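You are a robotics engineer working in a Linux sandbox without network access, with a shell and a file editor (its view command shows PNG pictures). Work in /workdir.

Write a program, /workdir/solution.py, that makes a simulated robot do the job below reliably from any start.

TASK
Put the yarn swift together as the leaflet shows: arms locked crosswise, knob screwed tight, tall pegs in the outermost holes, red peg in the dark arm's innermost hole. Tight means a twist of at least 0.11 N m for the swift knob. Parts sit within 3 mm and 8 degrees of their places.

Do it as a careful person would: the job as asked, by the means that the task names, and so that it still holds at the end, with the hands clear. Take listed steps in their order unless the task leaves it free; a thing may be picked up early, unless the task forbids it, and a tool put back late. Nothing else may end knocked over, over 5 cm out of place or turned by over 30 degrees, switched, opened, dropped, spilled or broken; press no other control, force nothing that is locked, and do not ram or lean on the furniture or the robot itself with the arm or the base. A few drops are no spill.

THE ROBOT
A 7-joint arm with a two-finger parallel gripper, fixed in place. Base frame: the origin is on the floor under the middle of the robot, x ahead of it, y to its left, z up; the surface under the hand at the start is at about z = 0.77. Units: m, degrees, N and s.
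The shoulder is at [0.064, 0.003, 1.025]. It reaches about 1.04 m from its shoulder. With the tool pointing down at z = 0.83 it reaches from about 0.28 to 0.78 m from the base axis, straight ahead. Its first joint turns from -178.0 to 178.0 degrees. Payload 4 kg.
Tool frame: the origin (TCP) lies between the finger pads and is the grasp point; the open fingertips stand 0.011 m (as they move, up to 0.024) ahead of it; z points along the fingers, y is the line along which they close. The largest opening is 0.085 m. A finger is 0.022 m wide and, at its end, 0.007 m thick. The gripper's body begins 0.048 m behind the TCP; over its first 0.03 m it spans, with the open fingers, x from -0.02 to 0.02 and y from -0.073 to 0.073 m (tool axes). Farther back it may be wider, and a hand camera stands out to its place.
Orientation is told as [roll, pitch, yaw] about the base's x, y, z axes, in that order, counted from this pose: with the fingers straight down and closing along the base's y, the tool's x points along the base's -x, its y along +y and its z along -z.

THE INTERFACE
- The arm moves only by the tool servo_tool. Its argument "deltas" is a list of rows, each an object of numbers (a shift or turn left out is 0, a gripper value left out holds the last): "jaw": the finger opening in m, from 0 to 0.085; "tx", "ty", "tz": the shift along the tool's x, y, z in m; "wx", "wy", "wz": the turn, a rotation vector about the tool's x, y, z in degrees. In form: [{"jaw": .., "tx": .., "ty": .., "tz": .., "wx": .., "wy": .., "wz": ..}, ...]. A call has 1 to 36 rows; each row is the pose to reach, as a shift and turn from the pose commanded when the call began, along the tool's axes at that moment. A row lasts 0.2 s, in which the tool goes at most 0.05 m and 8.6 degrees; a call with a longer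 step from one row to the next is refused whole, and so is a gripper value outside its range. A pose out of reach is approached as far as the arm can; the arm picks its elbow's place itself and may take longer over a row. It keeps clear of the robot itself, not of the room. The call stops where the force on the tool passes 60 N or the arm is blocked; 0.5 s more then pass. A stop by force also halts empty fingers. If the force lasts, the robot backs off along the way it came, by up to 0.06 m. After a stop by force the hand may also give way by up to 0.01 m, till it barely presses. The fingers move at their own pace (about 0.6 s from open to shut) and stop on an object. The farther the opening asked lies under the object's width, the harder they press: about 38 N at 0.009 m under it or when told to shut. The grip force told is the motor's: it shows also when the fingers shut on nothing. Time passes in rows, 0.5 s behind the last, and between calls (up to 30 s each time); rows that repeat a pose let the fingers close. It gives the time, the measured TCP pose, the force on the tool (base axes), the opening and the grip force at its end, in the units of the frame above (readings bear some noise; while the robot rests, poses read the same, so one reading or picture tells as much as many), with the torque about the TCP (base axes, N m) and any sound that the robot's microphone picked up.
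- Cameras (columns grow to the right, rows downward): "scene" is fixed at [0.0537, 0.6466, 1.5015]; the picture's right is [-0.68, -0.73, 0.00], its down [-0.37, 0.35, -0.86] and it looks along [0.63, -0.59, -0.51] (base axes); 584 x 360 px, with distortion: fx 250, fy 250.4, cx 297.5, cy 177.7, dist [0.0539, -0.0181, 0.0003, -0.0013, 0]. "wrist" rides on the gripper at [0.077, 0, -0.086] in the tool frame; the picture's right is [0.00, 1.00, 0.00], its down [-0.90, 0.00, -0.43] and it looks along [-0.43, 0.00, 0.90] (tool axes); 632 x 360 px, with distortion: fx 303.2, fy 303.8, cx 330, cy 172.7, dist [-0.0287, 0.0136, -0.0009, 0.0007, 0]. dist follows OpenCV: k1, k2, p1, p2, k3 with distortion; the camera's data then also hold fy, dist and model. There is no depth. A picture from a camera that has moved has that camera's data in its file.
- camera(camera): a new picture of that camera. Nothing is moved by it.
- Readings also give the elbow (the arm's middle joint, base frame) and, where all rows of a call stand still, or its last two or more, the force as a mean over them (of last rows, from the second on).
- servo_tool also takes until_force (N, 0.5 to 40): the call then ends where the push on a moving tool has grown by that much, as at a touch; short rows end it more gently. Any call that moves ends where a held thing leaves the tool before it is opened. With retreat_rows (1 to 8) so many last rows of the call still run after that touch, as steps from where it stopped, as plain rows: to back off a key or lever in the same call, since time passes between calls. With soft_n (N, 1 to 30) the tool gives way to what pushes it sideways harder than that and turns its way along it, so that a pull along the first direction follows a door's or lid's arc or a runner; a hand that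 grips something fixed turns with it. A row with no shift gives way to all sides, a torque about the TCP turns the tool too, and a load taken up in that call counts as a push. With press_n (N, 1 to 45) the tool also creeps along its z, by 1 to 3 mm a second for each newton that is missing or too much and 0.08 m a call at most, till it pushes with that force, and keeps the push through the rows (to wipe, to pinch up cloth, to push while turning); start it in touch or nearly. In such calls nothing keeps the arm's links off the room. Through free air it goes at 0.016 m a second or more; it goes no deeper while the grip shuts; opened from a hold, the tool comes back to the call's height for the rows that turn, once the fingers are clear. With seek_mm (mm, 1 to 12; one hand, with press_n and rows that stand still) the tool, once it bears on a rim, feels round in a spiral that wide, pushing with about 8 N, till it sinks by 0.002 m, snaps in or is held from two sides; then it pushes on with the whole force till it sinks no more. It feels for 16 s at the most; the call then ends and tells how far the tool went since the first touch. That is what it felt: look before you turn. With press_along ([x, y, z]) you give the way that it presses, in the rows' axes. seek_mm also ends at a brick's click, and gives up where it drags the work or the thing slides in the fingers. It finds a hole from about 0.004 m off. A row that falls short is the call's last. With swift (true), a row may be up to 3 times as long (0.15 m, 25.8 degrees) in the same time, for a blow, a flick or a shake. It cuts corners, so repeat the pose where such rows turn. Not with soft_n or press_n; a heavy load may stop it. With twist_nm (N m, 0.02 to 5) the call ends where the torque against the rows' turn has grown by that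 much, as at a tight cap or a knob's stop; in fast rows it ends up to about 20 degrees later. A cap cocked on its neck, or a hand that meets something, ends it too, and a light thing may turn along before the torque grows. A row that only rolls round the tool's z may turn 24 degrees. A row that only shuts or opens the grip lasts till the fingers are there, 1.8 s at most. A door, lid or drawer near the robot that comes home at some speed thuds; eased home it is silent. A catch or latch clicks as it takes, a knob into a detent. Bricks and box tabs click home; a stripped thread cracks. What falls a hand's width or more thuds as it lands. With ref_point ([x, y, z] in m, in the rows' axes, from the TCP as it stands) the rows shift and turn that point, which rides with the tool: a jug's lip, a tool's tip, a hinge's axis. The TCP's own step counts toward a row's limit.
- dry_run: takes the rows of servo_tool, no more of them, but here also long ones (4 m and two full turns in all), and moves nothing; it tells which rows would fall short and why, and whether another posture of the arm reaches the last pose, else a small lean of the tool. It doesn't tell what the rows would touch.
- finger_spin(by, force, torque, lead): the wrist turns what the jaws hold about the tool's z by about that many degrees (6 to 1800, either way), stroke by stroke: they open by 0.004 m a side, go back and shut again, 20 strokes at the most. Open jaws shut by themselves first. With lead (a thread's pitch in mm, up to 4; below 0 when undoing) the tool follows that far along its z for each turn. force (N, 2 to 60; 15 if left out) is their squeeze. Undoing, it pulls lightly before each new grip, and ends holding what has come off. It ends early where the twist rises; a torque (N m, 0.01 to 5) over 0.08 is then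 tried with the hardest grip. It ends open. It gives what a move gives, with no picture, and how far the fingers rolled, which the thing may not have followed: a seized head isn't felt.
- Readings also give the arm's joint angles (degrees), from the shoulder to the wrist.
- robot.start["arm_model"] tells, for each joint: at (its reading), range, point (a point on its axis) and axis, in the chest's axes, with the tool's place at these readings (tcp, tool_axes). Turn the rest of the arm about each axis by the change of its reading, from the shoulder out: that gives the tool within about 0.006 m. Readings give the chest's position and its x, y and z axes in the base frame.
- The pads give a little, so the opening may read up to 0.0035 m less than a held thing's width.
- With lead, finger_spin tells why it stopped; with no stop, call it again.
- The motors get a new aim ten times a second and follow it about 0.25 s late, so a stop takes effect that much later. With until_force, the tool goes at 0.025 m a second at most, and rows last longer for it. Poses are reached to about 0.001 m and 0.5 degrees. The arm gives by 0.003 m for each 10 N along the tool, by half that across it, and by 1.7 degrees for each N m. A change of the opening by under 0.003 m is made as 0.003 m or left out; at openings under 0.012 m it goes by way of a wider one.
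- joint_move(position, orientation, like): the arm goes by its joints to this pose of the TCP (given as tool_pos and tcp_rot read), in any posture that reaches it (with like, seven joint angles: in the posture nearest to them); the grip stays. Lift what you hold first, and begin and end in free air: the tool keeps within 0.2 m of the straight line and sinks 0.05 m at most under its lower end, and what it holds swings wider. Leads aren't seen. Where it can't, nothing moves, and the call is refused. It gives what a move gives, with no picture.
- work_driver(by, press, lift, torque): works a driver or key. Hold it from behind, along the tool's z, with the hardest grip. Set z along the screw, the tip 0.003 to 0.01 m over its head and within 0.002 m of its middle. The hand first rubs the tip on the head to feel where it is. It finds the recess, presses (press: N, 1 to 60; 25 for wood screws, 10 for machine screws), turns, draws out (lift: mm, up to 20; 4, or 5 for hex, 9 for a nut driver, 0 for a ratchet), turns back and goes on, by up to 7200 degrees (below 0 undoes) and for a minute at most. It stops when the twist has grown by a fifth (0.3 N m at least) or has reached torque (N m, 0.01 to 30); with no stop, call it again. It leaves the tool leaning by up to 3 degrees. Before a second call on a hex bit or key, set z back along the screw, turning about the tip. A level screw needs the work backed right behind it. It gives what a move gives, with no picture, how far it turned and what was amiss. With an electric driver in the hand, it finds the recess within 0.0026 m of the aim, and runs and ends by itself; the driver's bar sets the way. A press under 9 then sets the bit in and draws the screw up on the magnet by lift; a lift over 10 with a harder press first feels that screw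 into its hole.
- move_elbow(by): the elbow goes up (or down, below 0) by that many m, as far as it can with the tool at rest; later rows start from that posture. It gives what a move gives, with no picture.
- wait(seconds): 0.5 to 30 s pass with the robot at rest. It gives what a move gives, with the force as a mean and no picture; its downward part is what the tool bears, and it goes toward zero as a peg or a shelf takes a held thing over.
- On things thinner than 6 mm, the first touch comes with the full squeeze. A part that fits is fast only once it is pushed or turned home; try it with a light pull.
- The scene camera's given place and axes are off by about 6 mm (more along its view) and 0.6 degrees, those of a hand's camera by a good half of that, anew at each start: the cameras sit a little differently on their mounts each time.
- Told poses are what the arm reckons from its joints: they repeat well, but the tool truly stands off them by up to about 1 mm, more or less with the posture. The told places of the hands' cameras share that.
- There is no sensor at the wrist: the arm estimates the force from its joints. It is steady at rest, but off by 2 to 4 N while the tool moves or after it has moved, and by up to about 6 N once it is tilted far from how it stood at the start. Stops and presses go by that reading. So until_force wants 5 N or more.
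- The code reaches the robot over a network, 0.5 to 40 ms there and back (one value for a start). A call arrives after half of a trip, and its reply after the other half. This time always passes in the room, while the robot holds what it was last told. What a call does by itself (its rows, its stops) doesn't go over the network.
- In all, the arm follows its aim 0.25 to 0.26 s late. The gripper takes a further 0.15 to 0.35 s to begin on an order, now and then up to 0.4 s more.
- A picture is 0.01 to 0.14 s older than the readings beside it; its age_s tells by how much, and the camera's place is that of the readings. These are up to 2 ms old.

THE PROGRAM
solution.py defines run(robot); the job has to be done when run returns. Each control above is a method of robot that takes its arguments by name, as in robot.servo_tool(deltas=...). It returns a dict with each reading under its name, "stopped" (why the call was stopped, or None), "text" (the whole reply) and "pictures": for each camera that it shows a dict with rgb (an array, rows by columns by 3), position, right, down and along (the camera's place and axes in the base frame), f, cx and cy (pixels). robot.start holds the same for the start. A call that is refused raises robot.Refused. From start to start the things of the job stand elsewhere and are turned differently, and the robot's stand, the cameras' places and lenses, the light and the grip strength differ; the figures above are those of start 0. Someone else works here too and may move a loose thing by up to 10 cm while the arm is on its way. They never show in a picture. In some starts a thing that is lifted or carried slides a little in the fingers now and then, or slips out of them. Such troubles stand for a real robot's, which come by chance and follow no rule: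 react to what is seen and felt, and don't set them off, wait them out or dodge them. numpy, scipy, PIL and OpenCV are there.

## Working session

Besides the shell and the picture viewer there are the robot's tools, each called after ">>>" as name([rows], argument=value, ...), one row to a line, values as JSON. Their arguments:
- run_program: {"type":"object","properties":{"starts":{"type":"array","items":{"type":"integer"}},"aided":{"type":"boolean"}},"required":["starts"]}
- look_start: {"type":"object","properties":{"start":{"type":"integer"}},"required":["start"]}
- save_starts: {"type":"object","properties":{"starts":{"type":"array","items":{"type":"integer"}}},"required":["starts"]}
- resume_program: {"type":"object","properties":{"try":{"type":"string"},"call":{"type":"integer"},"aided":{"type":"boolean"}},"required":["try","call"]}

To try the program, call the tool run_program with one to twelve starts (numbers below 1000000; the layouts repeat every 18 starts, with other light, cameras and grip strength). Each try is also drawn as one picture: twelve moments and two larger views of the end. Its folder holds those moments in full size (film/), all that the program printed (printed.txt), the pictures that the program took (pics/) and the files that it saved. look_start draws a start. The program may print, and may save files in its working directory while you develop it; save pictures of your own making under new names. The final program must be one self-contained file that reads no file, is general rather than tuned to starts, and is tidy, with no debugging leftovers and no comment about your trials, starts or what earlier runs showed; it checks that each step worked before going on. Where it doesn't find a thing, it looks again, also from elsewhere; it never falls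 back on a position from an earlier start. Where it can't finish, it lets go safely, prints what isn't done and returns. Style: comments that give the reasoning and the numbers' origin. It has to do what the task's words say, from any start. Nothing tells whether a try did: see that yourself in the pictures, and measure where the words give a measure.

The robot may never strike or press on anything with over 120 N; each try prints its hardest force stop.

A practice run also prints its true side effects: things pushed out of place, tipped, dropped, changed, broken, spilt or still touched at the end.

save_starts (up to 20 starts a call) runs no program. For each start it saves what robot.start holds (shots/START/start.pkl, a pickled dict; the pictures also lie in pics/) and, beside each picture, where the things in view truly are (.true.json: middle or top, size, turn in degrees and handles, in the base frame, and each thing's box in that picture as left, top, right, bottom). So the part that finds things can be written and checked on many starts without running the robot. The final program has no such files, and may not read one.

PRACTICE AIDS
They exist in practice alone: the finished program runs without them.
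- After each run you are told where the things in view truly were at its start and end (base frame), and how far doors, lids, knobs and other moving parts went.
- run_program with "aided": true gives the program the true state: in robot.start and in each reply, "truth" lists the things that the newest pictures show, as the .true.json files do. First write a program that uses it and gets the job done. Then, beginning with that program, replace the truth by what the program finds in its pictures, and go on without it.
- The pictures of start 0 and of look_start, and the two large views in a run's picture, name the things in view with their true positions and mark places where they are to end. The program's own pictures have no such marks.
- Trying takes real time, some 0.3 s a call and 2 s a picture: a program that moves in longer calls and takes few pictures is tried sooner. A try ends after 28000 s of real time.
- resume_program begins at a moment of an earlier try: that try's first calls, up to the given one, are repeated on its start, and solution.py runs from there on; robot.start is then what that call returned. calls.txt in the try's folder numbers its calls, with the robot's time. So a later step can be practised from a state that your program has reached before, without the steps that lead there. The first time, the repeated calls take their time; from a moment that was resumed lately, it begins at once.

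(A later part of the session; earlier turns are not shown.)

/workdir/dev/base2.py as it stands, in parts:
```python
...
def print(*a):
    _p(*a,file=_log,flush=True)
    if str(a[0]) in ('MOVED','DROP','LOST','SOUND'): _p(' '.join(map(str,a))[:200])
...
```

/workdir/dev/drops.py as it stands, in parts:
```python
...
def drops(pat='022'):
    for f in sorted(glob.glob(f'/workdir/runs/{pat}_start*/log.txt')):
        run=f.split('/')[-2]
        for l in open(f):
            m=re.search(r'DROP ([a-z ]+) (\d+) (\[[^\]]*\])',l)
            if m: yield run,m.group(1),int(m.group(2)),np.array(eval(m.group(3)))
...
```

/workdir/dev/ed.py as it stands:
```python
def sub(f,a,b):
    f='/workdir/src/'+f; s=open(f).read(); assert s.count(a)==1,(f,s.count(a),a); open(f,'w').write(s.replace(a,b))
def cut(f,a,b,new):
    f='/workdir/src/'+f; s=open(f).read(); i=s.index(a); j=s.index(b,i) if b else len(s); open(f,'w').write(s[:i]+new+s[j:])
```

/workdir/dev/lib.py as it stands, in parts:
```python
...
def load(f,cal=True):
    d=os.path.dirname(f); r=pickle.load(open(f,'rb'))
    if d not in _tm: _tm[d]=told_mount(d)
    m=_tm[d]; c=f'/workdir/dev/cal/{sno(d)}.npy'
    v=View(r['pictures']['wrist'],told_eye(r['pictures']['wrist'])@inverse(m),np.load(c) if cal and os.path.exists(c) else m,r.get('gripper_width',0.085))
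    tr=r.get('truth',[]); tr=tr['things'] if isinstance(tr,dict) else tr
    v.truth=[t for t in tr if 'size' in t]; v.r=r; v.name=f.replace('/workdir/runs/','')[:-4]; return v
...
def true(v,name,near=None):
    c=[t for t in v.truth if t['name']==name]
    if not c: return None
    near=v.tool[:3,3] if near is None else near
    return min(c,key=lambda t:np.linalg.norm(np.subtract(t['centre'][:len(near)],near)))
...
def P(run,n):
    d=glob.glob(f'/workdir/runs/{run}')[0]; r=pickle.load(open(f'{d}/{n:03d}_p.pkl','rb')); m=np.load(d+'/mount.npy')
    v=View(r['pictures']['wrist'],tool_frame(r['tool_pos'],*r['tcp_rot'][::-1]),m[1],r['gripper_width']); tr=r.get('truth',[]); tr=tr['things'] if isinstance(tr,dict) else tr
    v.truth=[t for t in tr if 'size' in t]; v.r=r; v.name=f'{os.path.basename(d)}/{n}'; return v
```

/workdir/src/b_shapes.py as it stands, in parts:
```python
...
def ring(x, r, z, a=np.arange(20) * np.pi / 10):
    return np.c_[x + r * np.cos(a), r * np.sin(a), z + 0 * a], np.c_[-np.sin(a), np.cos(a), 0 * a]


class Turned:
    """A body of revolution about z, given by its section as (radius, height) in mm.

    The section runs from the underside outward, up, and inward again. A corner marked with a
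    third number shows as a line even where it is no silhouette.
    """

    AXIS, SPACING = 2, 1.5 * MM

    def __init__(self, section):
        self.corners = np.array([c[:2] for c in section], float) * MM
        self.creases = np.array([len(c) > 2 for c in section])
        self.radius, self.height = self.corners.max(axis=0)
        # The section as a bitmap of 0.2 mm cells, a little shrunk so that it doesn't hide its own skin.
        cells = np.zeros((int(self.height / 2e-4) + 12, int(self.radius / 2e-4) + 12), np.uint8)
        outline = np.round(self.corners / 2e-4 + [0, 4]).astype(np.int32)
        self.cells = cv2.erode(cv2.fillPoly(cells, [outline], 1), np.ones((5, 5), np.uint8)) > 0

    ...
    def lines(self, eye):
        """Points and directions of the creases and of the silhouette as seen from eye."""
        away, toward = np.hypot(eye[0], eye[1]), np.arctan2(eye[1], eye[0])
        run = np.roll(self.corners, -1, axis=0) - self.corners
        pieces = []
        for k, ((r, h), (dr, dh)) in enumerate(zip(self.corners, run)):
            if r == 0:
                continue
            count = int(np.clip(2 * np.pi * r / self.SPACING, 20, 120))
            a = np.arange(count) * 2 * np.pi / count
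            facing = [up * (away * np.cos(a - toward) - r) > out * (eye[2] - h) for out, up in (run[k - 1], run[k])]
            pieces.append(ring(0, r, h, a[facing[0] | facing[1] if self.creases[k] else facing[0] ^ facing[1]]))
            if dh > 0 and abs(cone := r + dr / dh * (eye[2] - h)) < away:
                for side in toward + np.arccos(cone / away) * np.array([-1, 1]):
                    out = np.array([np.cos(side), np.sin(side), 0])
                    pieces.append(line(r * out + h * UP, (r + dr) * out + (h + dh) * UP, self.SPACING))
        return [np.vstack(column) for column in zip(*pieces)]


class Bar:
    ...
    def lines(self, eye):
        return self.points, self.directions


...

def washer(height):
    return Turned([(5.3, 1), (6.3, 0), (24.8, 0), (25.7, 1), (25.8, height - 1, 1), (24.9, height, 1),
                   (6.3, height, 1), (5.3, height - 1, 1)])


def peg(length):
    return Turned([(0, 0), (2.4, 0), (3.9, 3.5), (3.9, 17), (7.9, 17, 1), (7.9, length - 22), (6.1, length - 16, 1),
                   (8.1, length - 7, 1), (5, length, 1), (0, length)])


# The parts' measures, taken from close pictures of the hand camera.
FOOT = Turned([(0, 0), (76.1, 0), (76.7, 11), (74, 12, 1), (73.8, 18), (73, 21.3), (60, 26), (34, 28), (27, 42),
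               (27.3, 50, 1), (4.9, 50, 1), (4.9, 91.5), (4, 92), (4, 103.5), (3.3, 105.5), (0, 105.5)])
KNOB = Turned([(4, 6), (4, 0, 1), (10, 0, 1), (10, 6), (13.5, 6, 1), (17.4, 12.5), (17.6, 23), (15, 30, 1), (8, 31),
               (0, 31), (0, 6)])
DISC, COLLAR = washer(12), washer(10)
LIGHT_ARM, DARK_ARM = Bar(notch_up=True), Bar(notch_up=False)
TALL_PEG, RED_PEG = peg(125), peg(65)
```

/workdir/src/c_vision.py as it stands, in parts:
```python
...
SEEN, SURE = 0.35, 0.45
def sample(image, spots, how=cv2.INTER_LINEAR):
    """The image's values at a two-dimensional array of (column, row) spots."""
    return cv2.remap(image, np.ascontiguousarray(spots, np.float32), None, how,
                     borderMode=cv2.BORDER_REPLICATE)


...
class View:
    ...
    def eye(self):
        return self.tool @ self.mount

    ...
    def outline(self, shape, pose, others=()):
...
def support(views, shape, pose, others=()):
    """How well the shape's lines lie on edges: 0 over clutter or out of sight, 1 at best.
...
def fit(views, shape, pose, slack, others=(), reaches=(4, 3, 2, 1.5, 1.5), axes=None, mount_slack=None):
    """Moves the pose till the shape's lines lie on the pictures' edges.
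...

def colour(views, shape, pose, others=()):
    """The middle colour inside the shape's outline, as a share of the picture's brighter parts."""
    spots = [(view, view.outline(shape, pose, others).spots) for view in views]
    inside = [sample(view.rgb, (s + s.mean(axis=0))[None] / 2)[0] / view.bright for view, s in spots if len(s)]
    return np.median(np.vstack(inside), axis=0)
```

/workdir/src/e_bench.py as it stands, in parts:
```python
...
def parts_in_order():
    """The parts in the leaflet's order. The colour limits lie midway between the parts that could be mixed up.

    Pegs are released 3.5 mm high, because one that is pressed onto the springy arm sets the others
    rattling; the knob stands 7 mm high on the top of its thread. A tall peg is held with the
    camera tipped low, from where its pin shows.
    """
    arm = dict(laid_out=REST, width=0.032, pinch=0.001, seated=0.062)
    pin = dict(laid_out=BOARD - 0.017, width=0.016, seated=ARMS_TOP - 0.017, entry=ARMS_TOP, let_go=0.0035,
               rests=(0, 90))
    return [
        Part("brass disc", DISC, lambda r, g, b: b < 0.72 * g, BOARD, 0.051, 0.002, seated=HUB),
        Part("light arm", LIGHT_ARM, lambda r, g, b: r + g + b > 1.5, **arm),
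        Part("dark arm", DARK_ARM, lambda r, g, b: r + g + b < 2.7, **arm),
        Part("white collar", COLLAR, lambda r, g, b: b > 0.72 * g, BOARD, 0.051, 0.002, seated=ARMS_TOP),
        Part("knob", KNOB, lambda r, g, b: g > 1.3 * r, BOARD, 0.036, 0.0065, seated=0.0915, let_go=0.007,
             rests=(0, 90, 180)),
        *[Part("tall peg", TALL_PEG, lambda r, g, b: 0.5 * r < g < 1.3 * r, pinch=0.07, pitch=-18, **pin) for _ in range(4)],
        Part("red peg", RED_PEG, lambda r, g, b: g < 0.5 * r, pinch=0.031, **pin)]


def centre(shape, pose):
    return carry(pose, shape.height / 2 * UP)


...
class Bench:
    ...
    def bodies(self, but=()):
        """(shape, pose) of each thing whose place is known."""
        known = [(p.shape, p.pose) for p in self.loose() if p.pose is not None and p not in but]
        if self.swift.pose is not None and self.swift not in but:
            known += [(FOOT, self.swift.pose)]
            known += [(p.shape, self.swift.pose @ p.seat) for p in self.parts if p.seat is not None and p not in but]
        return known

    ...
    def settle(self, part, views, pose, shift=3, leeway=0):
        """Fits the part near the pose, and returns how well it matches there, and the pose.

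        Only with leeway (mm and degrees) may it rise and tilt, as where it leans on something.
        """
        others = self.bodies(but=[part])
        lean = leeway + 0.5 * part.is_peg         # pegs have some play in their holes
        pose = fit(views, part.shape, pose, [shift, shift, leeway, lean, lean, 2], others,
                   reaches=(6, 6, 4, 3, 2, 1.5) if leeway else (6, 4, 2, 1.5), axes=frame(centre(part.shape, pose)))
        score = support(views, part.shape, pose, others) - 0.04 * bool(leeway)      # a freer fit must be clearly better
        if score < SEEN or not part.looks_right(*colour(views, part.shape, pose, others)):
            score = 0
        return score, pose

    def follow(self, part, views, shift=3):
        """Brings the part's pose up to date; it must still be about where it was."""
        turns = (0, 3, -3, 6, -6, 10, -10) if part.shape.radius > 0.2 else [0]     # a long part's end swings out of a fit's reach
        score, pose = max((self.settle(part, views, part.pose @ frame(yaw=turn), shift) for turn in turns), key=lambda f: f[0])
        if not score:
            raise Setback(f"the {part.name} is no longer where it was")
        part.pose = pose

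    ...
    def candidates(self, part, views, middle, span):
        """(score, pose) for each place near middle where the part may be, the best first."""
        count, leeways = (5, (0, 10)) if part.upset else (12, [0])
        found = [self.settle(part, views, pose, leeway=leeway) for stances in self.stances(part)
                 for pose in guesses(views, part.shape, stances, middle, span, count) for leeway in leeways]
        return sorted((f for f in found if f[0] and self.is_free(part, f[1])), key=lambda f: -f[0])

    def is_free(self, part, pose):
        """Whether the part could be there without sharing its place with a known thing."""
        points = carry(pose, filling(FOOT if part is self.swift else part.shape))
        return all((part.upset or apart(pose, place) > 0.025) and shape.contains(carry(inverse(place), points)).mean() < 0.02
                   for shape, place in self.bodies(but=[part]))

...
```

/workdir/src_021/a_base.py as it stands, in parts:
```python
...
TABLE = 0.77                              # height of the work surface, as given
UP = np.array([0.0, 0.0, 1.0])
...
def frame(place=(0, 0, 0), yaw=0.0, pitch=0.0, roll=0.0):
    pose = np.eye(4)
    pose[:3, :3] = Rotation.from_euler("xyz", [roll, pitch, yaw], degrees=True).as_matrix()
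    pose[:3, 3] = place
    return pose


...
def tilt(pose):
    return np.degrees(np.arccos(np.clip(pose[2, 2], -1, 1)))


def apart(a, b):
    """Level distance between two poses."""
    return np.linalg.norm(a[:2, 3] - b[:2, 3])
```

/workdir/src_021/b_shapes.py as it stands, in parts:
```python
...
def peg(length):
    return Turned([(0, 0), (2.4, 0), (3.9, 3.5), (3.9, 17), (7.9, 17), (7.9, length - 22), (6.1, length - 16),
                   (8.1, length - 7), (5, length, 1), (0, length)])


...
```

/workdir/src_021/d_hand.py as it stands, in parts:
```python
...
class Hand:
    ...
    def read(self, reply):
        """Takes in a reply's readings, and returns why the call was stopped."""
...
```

View /workdir/dev/v.png

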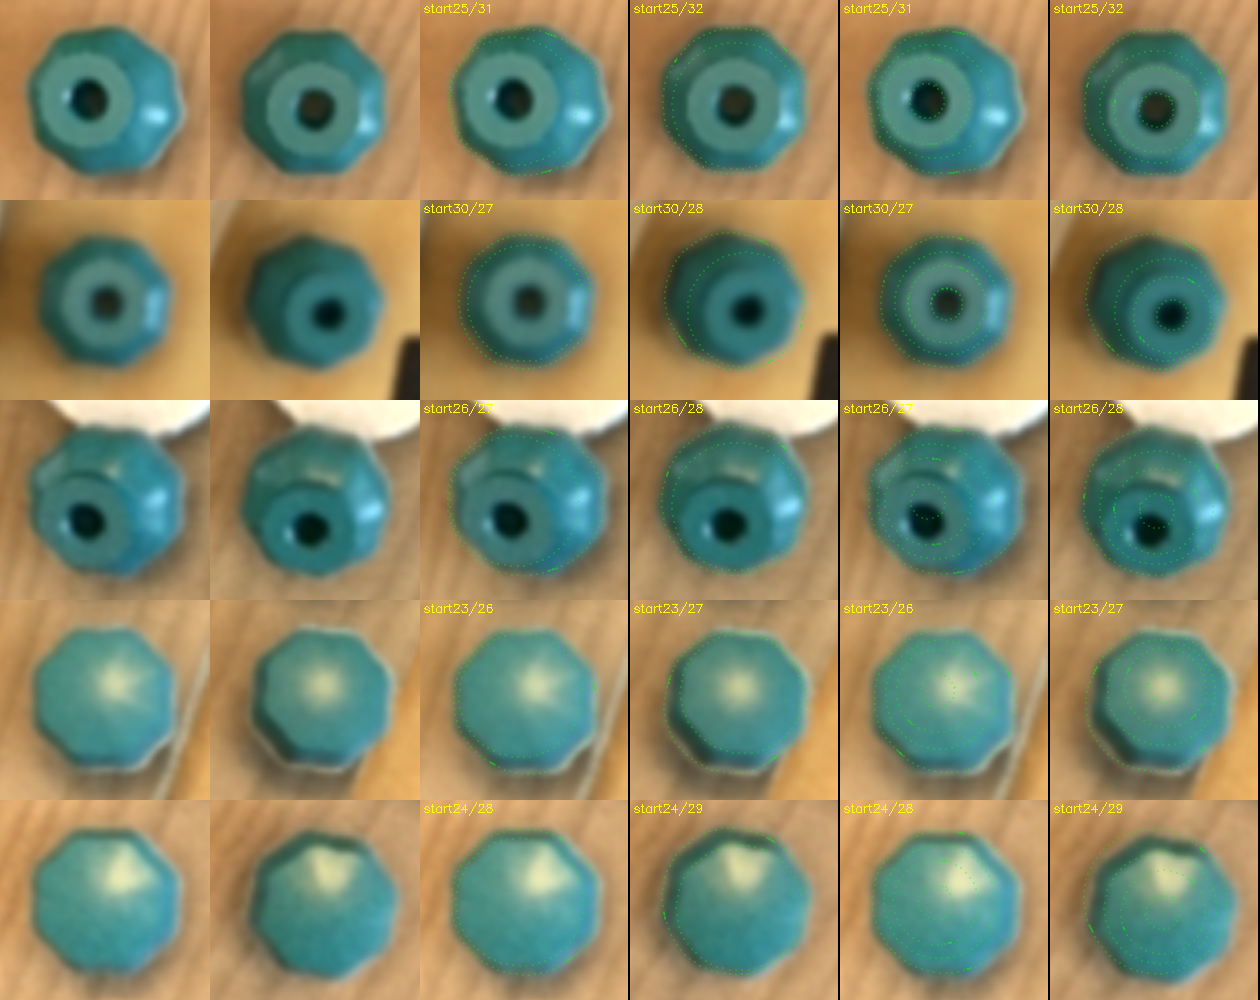

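```bash
cd /workdir/dev; cat > e6.py <<'EOF'
from drops import *
D=pickle.load(open('lying.pkl','rb'))
bins=[-1,0.1,3.4,16.5,17.5,102.9,108.9,109.1,117.9,118.1,124.9,126]
print(bins)
for (run,n),q in D.items():
    V=[P(run,n+k) for k in range(3)]; q=fit(V,TALL_PEG,q,[1,1,0,0,0,1],axes=frame(centre(TALL_PEG,q)),reaches=(2,1.5)); A=[];H=[]
    for v in V:
        s=v.outline(TALL_PEG,q); A.append(((sample(v.grain, s.spots[None])[0] @ [1, 1j]) / (s.normals @ [1, 1j]) ** 2).real); H.append(s.points[:,2]*1000)
    A=np.concatenate(A);H=np.concatenate(H); k=np.digitize(H,bins)
    print(run[-2:],f'{support(V,TALL_PEG,q):.2f}',' '.join(f'{A[k==i].mean():5.2f}/{(k==i).sum():<3d}' if (k==i).any() else '    -    ' for i in range(1,len(bins))))
# colours
R={'brass bearing disc':[], 'white collar':[]}
for d in sorted(glob.glob('/workdir/runs/02[012]_start*')):
    run=os.path.basename(d)
    if not os.path.exists(d+'/mount.npy'): continue
    for f in sorted(glob.glob(d+'/0[0-4]*_p.pkl')):
        r=pickle.load(open(f,'rb')); tr=r['truth']; tr=tr['things'] if isinstance(tr,dict) else tr
        T=[t for t in tr if t['name'] in R and 'size' in t and t['centre'][2]<.805 and t['tilt'] in (0,180)]
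        if not T: continue
        v=P(run,int(f[-9:-6]))
        for t in T:
            sh=DISC if 'disc' in t['name'] else COLLAR; p=frame(t['centre'])@frame(-sh.height/2*UP)
            if support([v],sh,p)>.5: c=colour([v],sh,p); R[t['name']].append((run,f[-9:-6],c[2]/c[1],c[2]/c[0],c.sum(),np.linalg.norm(v.eye[:3,3]-t['centre'])))
pickle.dump(R,open('col.pkl','wb'))
for k,l in R.items():
    a=np.array([x[2:] for x in l]); print(k,len(l),np.percentile(a[:,0],[0,1,5,50,95,99,100]),np.percentile(a[:,1],[0,1,5,50,95,99,100]))
    print([(x[0][4:],x[1],round(float(x[2]),2),round(float(x[4]),1)) for x in sorted(l,key=lambda x:x[2]*(-1 if 'disc' in k else 1))[:14]])
EOF
python e6.py
```

```text
[-1, 0.1, 3.4, 16.5, 17.5, 102.9, 108.9, 109.1, 117.9, 118.1, 124.9, 126]
23 0.50  0.66/28  -0.22/12   0.22/56   0.53/86   0.71/335  0.79/17   0.48/25   0.29/24   0.31/35   0.18/23   0.80/18 
25 0.58  0.57/29   0.30/12   0.70/55   0.53/86   0.85/342  0.90/26   0.41/40   0.63/36   0.18/51   0.36/30   0.63/26 
26 0.36 -0.08/30   0.15/12   0.64/54   0.24/83   0.81/342  0.94/26  -0.23/39   0.58/36  -0.24/51   0.46/30   0.38/28 
27 0.49  0.13/29  -0.03/12   0.53/55   0.42/92   0.81/342  0.83/29  -0.07/39   0.79/36   0.17/51   0.81/30   0.43/25 
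27 0.35 -0.51/30   0.02/12   0.24/52   0.15/76   0.82/342  0.79/23   0.08/31   0.49/30   0.03/41   0.56/22   0.58/19 
28 0.42 -0.26/29   0.30/12   0.40/55   0.39/93   0.79/342  0.83/28   0.19/40   0.29/36   0.14/53   0.41/30   0.52/24 
29 0.43  0.20/30   0.55/12   0.40/54   0.52/85   0.57/310  0.87/17   0.43/26   0.15/24   0.16/35   0.07/20   0.63/17 
30 0.33  0.00/29   0.56/12   0.41/55   0.34/85   0.51/318  0.59/18   0.27/25   0.35/24  -0.17/34   0.18/20   0.62/17 
brass bearing disc 534 [0.12 0.17 0.21 0.34 0.75 0.91 1.  ] [0.07 0.11 0.13 0.24 0.74 0.91 1.  ]
[('start4', '002', 1.0, 5.3), ('start4', '012', 1.0, 5.3), ('start4', '016', 0.94, 5.0), ('start15', '016', 0.93, 5.9), ('start24', '029', 0.92, 5.6), ('start24', '043', 0.91, 5.7), ('start24', '014', 0.91, 6.0), ('start4', '020', 0.89, 5.0), ('start22', '012', 0.86, 6.0), ('start22', '002', 0.86, 6.0), ('start6', '016', 0.86, 5.9), ('start28', '023', 0.85, 5.7), ('start28', '014', 0.84, 6.5), ('start16', '016', 0.83, 5.9)]
white collar 821 [0.52 0.76 0.84 0.88 0.97 1.05 1.11] [0.34 0.62 0.74 0.82 0.97 1.17 1.39]
[('start27', '020', 0.52, 3.0), ('start28', '030', 0.7, 2.6), ('start16', '024', 0.7, 1.3), ('start12', '024', 0.71, 0.6), ('start27', '019', 0.72, 2.9), ('start18', '023', 0.72, 0.7), ('start9', '022', 0.73, 2.0), ('start20', '023', 0.73, 0.6), ('start14', '023', 0.76, 0.7), ('start27', '026', 0.76, 3.3), ('start21', '022', 0.78, 1.9), ('start23', '040', 0.78, 3.8), ('start26', '043', 0.78, 4.4), ('start27', '018', 0.78, 2.0)]
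```

```bash
cd /workdir/dev && python - <<'EOF'
from ed import *
sub('b_shapes.py',"""(6.1, length - 16, 1),
                   (8.1, length - 7, 1), (5, length, 1)""","""(6.1, length - 16),
                   (8.1, length - 7), (5, length, 1)""")
sub('b_shapes.py',"(13.5, 6, 1)","(13.5, 6)")
cut('c_vision.py',"def colour(",None,'''def colour(views, shape, pose, others=()):
    """The middle colour inside the shape's outline, as a share of the picture's brighter parts.

    Glare bleaches brass and varnish, so of the pictures with a good view the most vivid one counts.
    """
    spots = [view.outline(shape, pose, others).spots for view in views]
    colours = [np.median(sample(view.rgb, (s + s.mean(axis=0))[None] / 2)[0], axis=0) / view.bright
               for view, s in zip(views, spots) if len(s) > max(map(len, spots)) / 2]
    return min(colours, key=lambda rgb: rgb.min() / (rgb.max() + 1e-6))


''')
sub('e_bench.py',"""        score = support(views, part.shape, pose, others) - 0.04 * bool(leeway)      # a freer fit must be clearly better
        if score < SEEN or not part.looks_right(*colour(views, part.shape, pose, others)):
            score = 0
        return score, pose
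""","""        return support(views, part.shape, pose, others) - 0.04 * bool(leeway), pose      # a freer fit must be clearly better
""")
sub('e_bench.py',"        if not score:\n","        if score < SEEN:\n")
cut('e_bench.py',"        return sorted((f for f in found if f[0] and","    def is_free",'''        others = self.bodies(but=[part])
        found = [(score, pose) for score, pose in found if score > SEEN and self.is_free(part, pose)
                 and part.looks_right(*colour(views, part.shape, pose, others))]
        # Of two matches that are as good, the one that explains more lines is the likelier.
        return sorted(found, key=lambda f: -f[0] * sum(len(view.outline(part.shape, f[1], others).spots) for view in views) ** 0.5)

''')
sub('e_bench.py',"b < 0.72 * g","b < 0.68 * g"); sub('e_bench.py',"b > 0.72 * g","b > 0.68 * g")
EOF
(OMP_NUM_THREADS=1 python e2.py 0 > /tmp/o0 2>&1 & OMP_NUM_THREADS=1 python e2.py 1 > /tmp/o1 2>&1; wait); cat /tmp/o0 /tmp/o1 | sort -k2,3
python - <<'EOF'
import pickle,numpy as np,sys
sys.path.insert(0,'/workdir/dev')
from drops import *
R=pickle.load(open('/workdir/dev/col.pkl','rb'))
for k,l in R.items():
    d={(x[0],int(x[1])):x[2] for x in l}; o=[]
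    for run,nm,n,spot in drops():
        c=[d[run,n+i] for i in range(3) if (run,n+i) in d]
        if len(c)>1: o.append(min(c))
    print(k,np.sort(o))
EOF
```

```text
24 brass disc 21 z 0.808 tilt 14 | 0.69 [0.9 0.2 0.1] 14 | wrong 0.53 [-3.  1. 10.] 8 flip  4s
25 brass disc 21 z 0.802 tilt 0 | 0.94 [-0.9  0.2  0. ] 0 | wrong 0.57 [-2. -1. 24.] 0 flip  5s
26 brass disc 21 z 0.81 tilt 18 | 0.71 [-0.6 -0.2 -2.5] 16 | wrong 0.51 [ 0.  1. 16.] 0 flip  4s
27 brass disc 19 z 0.81 tilt 20 | 0.71 [-0.3  0.   0. ] 19 | wrong 0.51 [ 1.  2. 16.] 0 flip  4s
28 brass disc 21 z 0.802 tilt 0 | 0.94 [-0.4 -0.6  0. ] 0 | wrong 0.61 [-4. -3. 24.] 0 flip  5s
29 brass disc 19 z 0.802 tilt 0 | 0.88 [-1.   0.2  0. ] 0 | wrong 0.64 [-12.  -7.  24.] 0 flip  5s
30 brass disc 21 z 0.808 tilt 14 | 0.75 [-0.1  0.5 -2.1] 15 | wrong 0.67 [0. 4. 6.] 16 flip  5s
27 knob 25 z 0.813 tilt 90 | 0.52 [-0.6  0.7  0.6] 90 | wrong 0.49 [-0. -0.  1.] 23 flip 0.44 15s
23 knob 26 z 0.811 tilt 0 | 0.79 [-0.2 -0.2  0.5] 0 | wrong 0.62 [1. 0. 0.] 180 flip 0.62 15s
26 knob 27 z 0.814 tilt 162 | 0.76 [-0.8 -0.1  0.7] 165 | wrong 0.70 [-0. -0. -2.] 0 flip 0.70 14s
30 knob 27 z 0.785 tilt 180 | 0.84 [-0.4  0.5  0.5] 180 | wrong 0.79 [-1.  1. -4.] 18 flip 0.79 14s
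24 knob 28 z 0.811 tilt 0 | 0.82 [ 0.4 -0.5  0.5] 0 | wrong 0.56 [ 1. -0.  7.] 159 flip 0.56 12s
25 knob 31 z 0.811 tilt 180 | 0.86 [-0.3  0.6  0.5] 180 | wrong 0.75 [-1.  1. -3.] 19 flip 0.75 14s
28 knob 31 z 0.813 tilt 90 | 0.69 [-1.1 -0.4  0.6] 90 | wrong 0.59 [-1.  0. -1.] 0 flip 0.51 16s
23 red peg 41 z 0.828 tilt 0 | 0.68 [-0.5 -0.4  0.5] 0 | wrong 0.50 [  3.  -0. -16.] 0 flip  11s
24 red peg 43 z 0.828 tilt 0 | 0.77 [0.8 0.2 0.5] 0 | wrong 0.53 [  2.  -0. -16.] 0 flip  10s
25 red peg 46 z 0.828 tilt 0 | 0.74 [-0.8 -0.3  0.5] 0 | wrong 0.58 [-1. -0. -6.] 0 flip  11s
26 red peg 42 z 0.828 tilt 0 | 0.74 [ 0.1 -0.1  0.5] 0 | wrong 0.43 [ -0.   0. -16.] 0 flip  10s
28 red peg 46 z 0.821 tilt 13 | 0.66 [-0.4 -0.1 -1.3] 14 | wrong flip  11s
29 red peg 37 z 0.828 tilt 0 | 0.73 [-0.4 -0.4  0.5] 0 | wrong 0.55 [  5.   2. -16.] 0 flip  10s
30 red peg 42 z 0.828 tilt 0 | 0.74 [-0.4 -0.1  0.5] 0 | wrong 0.51 [ -1.   1. -16.] 0 flip  10s
23 tall peg 31 z 0.778 tilt 90 | 0.52 [-0.6  0.2  0.1] 90 | wrong 0.45 [-9. 17.  0.] 90 flip 0.46 15s
24 tall peg 33 z 0.789 tilt 101 | 0.53 [ 0.8 -0.1 -0.8] 101 | wrong 0.48 [ -4. -19.  15.] 90 flip 0.48 12s
24 tall peg 38 z 0.801 tilt 113 | 0.40 [-5.  15.1  7.9] 110 | wrong 0.40 [-5. 15.  8.] 110 flip 0.40 13s
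25 tall peg 36 z 0.778 tilt 90 | 0.63 [-0.2  0.6  0.1] 90 | wrong 0.48 [-11.  12.   0.] 90 flip 0.51 15s
25 tall peg 41 z 0.858 tilt 0 | 0.58 [-0.4 -0.1  0.5] 0 | wrong flip  14s
26 tall peg 32 z 0.778 tilt 90 | 0.49 [-0.3  0.1  0.1] 90 | wrong 0.46 [12. 14.  0.] 90 flip 0.46 13s
26 tall peg 37 z 0.858 tilt 0 | 0.55 [-0.8 -0.5  0.5] 0 | wrong 0.38 [ 50. -29. -54.] 90 flip  13s
27 tall peg 30 z 0.778 tilt 90 | 0.59 [-1.5 -0.2  0.1] 90 | wrong 0.42 [-12. -14.   0.] 90 flip 0.42 13s
27 tall peg 35 z 0.778 tilt 90 | 0.45 [12.8 -9.5 -0.4] 86 | wrong 0.45 [13. -9. -0.] 86 flip 0.41 14s
28 tall peg 36 z 0.778 tilt 90 | 0.49 [ -7.5 -15.1   0.1] 90 | wrong 0.49 [ -8. -15.   0.] 90 flip 0.44 14s
28 tall peg 41 z 0.789 tilt 101 | 0.50 [-1.   0.1 -0.8] 101 | wrong 0.41 [-10.  22.   3.] 93 flip 0.41 14s
29 tall peg 27 z 0.778 tilt 90 | 0.43 [-1.1 -1.   0.1] 90 | wrong 0.38 [-5. 15.  0.] 90 flip 0.38 15s
29 tall peg 32 z 0.008 tilt 90 | 0.38 [189.4 135.3 770.1] 90 | wrong 0.38 [189. 135. 770.] 90 flip 0.35 15s
30 tall peg 32 z 0.778 tilt 90 | 0.45 [ -2.9 -16.4   0.1] 90 | wrong 0.45 [ -3. -16.   0.] 90 flip 0.41 13s
30 tall peg 37 z 0.794 tilt 95 | 0.60 [-0.5  0.3  1.1] 95 | wrong 0.46 [-2.  1. 10.] 90 flip 0.44 14s
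23 white collar 21 z 0.801 tilt 0 | 0.93 [ 0.  -0.4  0. ] 0 | wrong 0.61 [-8. -4. 24.] 0 flip  5s
25 white collar 26 z 0.801 tilt 0 | 0.96 [-0.7  0.8  0. ] 0 | wrong 0.51 [-2.  2. 24.] 0 flip  4s
28 white collar 26 z 0.775 tilt 180 | 0.96 [-0.7 -0.1  0. ] 0 | wrong 0.63 [-3.  5. 26.] 0 flip  5s
brass bearing disc [0.22 0.25 0.25 0.26 0.26 0.27 0.27 0.27 0.28 0.28 0.29 0.29 0.29 0.3  0.3  0.3  0.31 0.31 0.33 0.33 0.36 0.4  0.42 0.5  0.58]
white collar [0.52 0.76 0.78 0.81 0.84 0.84 0.84 0.84 0.85 0.85 0.85 0.85 0.85 0.85 0.85 0.86 0.86 0.86 0.86 0.86 0.86 0.86 0.86 0.86 0.87 0.87 0.87 0.87 0.87 0.87 0.87 0.88 0.88 0.88 0.88 0.89 0.9  0.9  0.9
 0.9 ]
```

```bash
cd /workdir/dev; cat > e7.py <<'EOF'
from drops import *
def mk(length,a,b):
    return Turned([(0, 0), (2.4, 0), (3.9, 3.5), (3.9, 17), (7.9, 17)+(1,)*a, (7.9, length - 22), (6.1, length - 16)+(1,)*b,(8.1, length - 7)+(1,)*b, (5, length, 1), (0, length)])
S={nm:[mk(L,0,0),mk(L,1,0),mk(L,1,1)] for nm,L in (('tall swift peg',125),('short red peg',65))}
R=collections.defaultdict(list); rng=np.random.default_rng(0)
for d in sorted(glob.glob('/workdir/runs/02[01]_start*')):
    run=os.path.basename(d); L=open(d+'/log.txt').read()
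    for m in re.finditer(r'p(\d+)\]   (follow|grip|sits|cand) (tall|red) peg (?!3|4)',L):
        if rng.random()>.4: continue
        n=int(m.group(1)); 
        try: v=P(run,n)
        except Exception: continue
        nm='tall swift peg' if m.group(3)=='tall' else 'short red peg'; t=true(v,nm,v.tool[:2,3])
        if not t or t['tilt']>1: continue
        p=frame(t['centre'])@frame(-S[nm][0].height/2*UP)
        sink=t['centre'][2]-S[nm][0].height/2
        oth=[(washer(26),frame([*t['centre'][:2],TABLE])@frame([.015,0,0]))][:0]
        if abs(sink-.833)<.002: oth=[(LIGHT_ARM,frame([*t['centre'][:2],TABLE+.062])@frame([-.21,0,0]))]
        R[m.group(2),m.group(3)].append([support([v],s,fit([v],s,p,[1,1,0,.5,.5,0],oth),oth) for s in S[nm]])
for k,l in sorted(R.items()): print(k,len(l),*np.percentile(l,[2,10,50],axis=0).T)
EOF
python e7.py
```

```text
('cand', 'red') 10 [0.68 0.68 0.72] [0.68 0.68 0.72] [0.6  0.61 0.65]
('cand', 'tall') 63 [0.38 0.42 0.51] [0.38 0.42 0.51] [0.38 0.42 0.51]
('follow', 'red') 15 [0.6  0.62 0.68] [0.6  0.62 0.68] [0.59 0.6  0.69]
('follow', 'tall') 63 [0.45 0.48 0.58] [0.45 0.48 0.58] [0.37 0.45 0.5 ]
('grip', 'red') 12 [0.49 0.55 0.58] [0.49 0.55 0.58] [0.42 0.46 0.5 ]
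('grip', 'tall') 57 [0.54 0.55 0.63] [0.54 0.55 0.63] [0.4  0.43 0.49]
('sits', 'red') 24 [0.47 0.48 0.54] [0.47 0.48 0.54] [0.4  0.41 0.53]
('sits', 'tall') 79 [0.08 0.23 0.63] [0.08 0.23 0.63] [0.08 0.36 0.53]
```

```bash
cd /workdir/dev && python - <<'EOF'
from ed import *
sub('b_shapes.py',"""A corner marked with a
    third number shows as a line even where it is no silhouette.""","""A corner with a third
    number shows as a line even where it is no silhouette, in views up to that steep (degrees).""")
sub('b_shapes.py',"self.creases = np.array([len(c) > 2 for c in section])","self.creases = np.radians([sum(c[2:]) for c in section])")
sub('b_shapes.py',"""            pieces.append(ring(0, r, h, a[facing[0] | facing[1] if self.creases[k] else facing[0] ^ facing[1]]))""",
"""            crease = np.arctan2(abs(eye[2] - h), away) <= self.creases[k]
            pieces.append(ring(0, r, h, a[facing[0] | facing[1] if crease else facing[0] ^ facing[1]]))""")
cut('b_shapes.py',"def washer(","DISC, COLLAR =",'''def washer(height):
    return Turned([(5.3, 1), (6.3, 0), (24.8, 0), (25.7, 1), (25.8, height - 1, 90), (24.9, height, 90),
                   (6.3, height, 90), (5.3, height - 1, 90)])


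def peg(length):
    return Turned([(0, 0), (2.4, 0), (3.9, 3.5), (3.9, 17), (7.9, 17, 90), (7.9, length - 22), (6.1, length - 16, 30),
                   (8.1, length - 7, 30), (5, length, 90), (0, length)])


# The parts' measures, taken from close pictures of the hand camera.
FOOT = Turned([(0, 0), (76.1, 0), (76.7, 11), (74, 12, 90), (73.8, 18), (73, 21.3), (60, 26), (34, 28), (27, 42),
               (27.3, 50, 90), (4.9, 50, 90), (4.9, 91.5), (4, 92), (4, 103.5), (3.3, 105.5), (0, 105.5)])
KNOB = Turned([(4, 6), (4, 0, 90), (10, 0, 90), (10, 6), (13.5, 6), (17.4, 12.5), (17.6, 23), (15, 30, 90), (8, 31),
               (0, 31), (0, 6)])
''')
sub('e_bench.py',"""        return support(views, part.shape, pose, others) - 0.04 * bool(leeway), pose      # a freer fit must be clearly better
""","""        # A freer fit has to be clearly better. A peg that lies on wood of its own colour shows fainter lines.
        return support(views, part.shape, pose, others) - 0.04 * bool(leeway) + 0.1 * (part.is_peg and toppled(pose)), pose
""")
cut('e_bench.py',"        others = self.bodies(but=[part])\n        found = [(score","    def is_free",'''        return [(score, pose) for score, pose in sorted(found, key=lambda f: -f[0]) if score > SEEN and self.is_free(part, pose)
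                and part.looks_right(*colour(views, part.shape, pose, self.bodies(but=[part])))]

''')
sub('a_base.py',"def apart(a, b):",'''def toppled(pose):
    return tilt(pose) > 45


def apart(a, b):''')
EOF
(OMP_NUM_THREADS=1 python e2.py 0 tall > /tmp/o0 2>&1 & OMP_NUM_THREADS=1 python e2.py 1 tall > /tmp/o1 2>&1; wait); cat /tmp/o0 /tmp/o1 | sort -k2,3
```

```text
23 tall peg 31 z 0.778 tilt 90 | 0.53 [-3.2 -0.6  0.1] 90 | wrong 0.45 [-9. 17.  0.] 90 flip 0.46 17s
24 tall peg 33 z 0.789 tilt 101 | 0.59 [ 0.8 -0.  -0.8] 101 | wrong 0.49 [  2.  -1. -11.] 90 flip  17s
24 tall peg 38 z 0.801 tilt 113 | 0.50 [ 1.7 -3.3  2.8] 106 | wrong 0.41 [ -3.   0. -23.] 90 flip 0.38 15s
25 tall peg 36 z 0.778 tilt 90 | 0.64 [ 0.   0.6 -1. ] 90 | wrong 0.49 [ 11. 144.  50.] 90 flip 0.53 18s
25 tall peg 41 z 0.858 tilt 0 | 0.58 [-0.4 -0.1  0.5] 0 | wrong 0.38 [ 92. -89. -54.] 90 flip  17s
26 tall peg 32 z 0.778 tilt 90 | 0.46 [-0.3  0.1  0.1] 90 | wrong 0.40 [-7. 12.  0.] 90 flip 0.40 17s
26 tall peg 37 z 0.858 tilt 0 | 0.55 [-0.8 -0.5  0.5] 0 | wrong 0.38 [ 49. -29. -54.] 90 flip  15s
27 tall peg 30 z 0.778 tilt 90 | 0.60 [-1.5 -0.2  0.1] 90 | wrong 0.40 [-104.    6.   80.] 90 flip 0.36 15s
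27 tall peg 35 z 0.778 tilt 90 | 0.45 [-1.1 -0.2  0.1] 90 | wrong 0.42 [-30. -37.  26.] 90 flip  15s
28 tall peg 36 z 0.778 tilt 90 | 0.52 [-0.5  0.2  0.1] 90 | wrong 0.47 [-7.  3.  0.] 90 flip 0.38 16s
28 tall peg 41 z 0.789 tilt 101 | 0.56 [-1.   0.  -0.8] 101 | wrong 0.44 [ 0. -2. 15.] 90 flip  16s
29 tall peg 27 z 0.778 tilt 90 | 0.51 [1.1 0.1 0.1] 90 | wrong 0.36 [-5. 34.  0.] 90 flip 0.39 17s
29 tall peg 32 z 0.008 tilt 90 | 0.40 [189.4 155.3 770.1] 90 | wrong 0.40 [189. 155. 770.] 90 flip 0.39 17s
30 tall peg 32 z 0.778 tilt 90 | 0.43 [0.1 0.  0.1] 90 | wrong 0.39 [-8. 30.  0.] 90 flip 0.41 16s
30 tall peg 37 z 0.794 tilt 95 | 0.55 [-0.6  0.2  1. ] 95 | wrong 0.46 [-2.  1. 10.] 90 flip  15s
```

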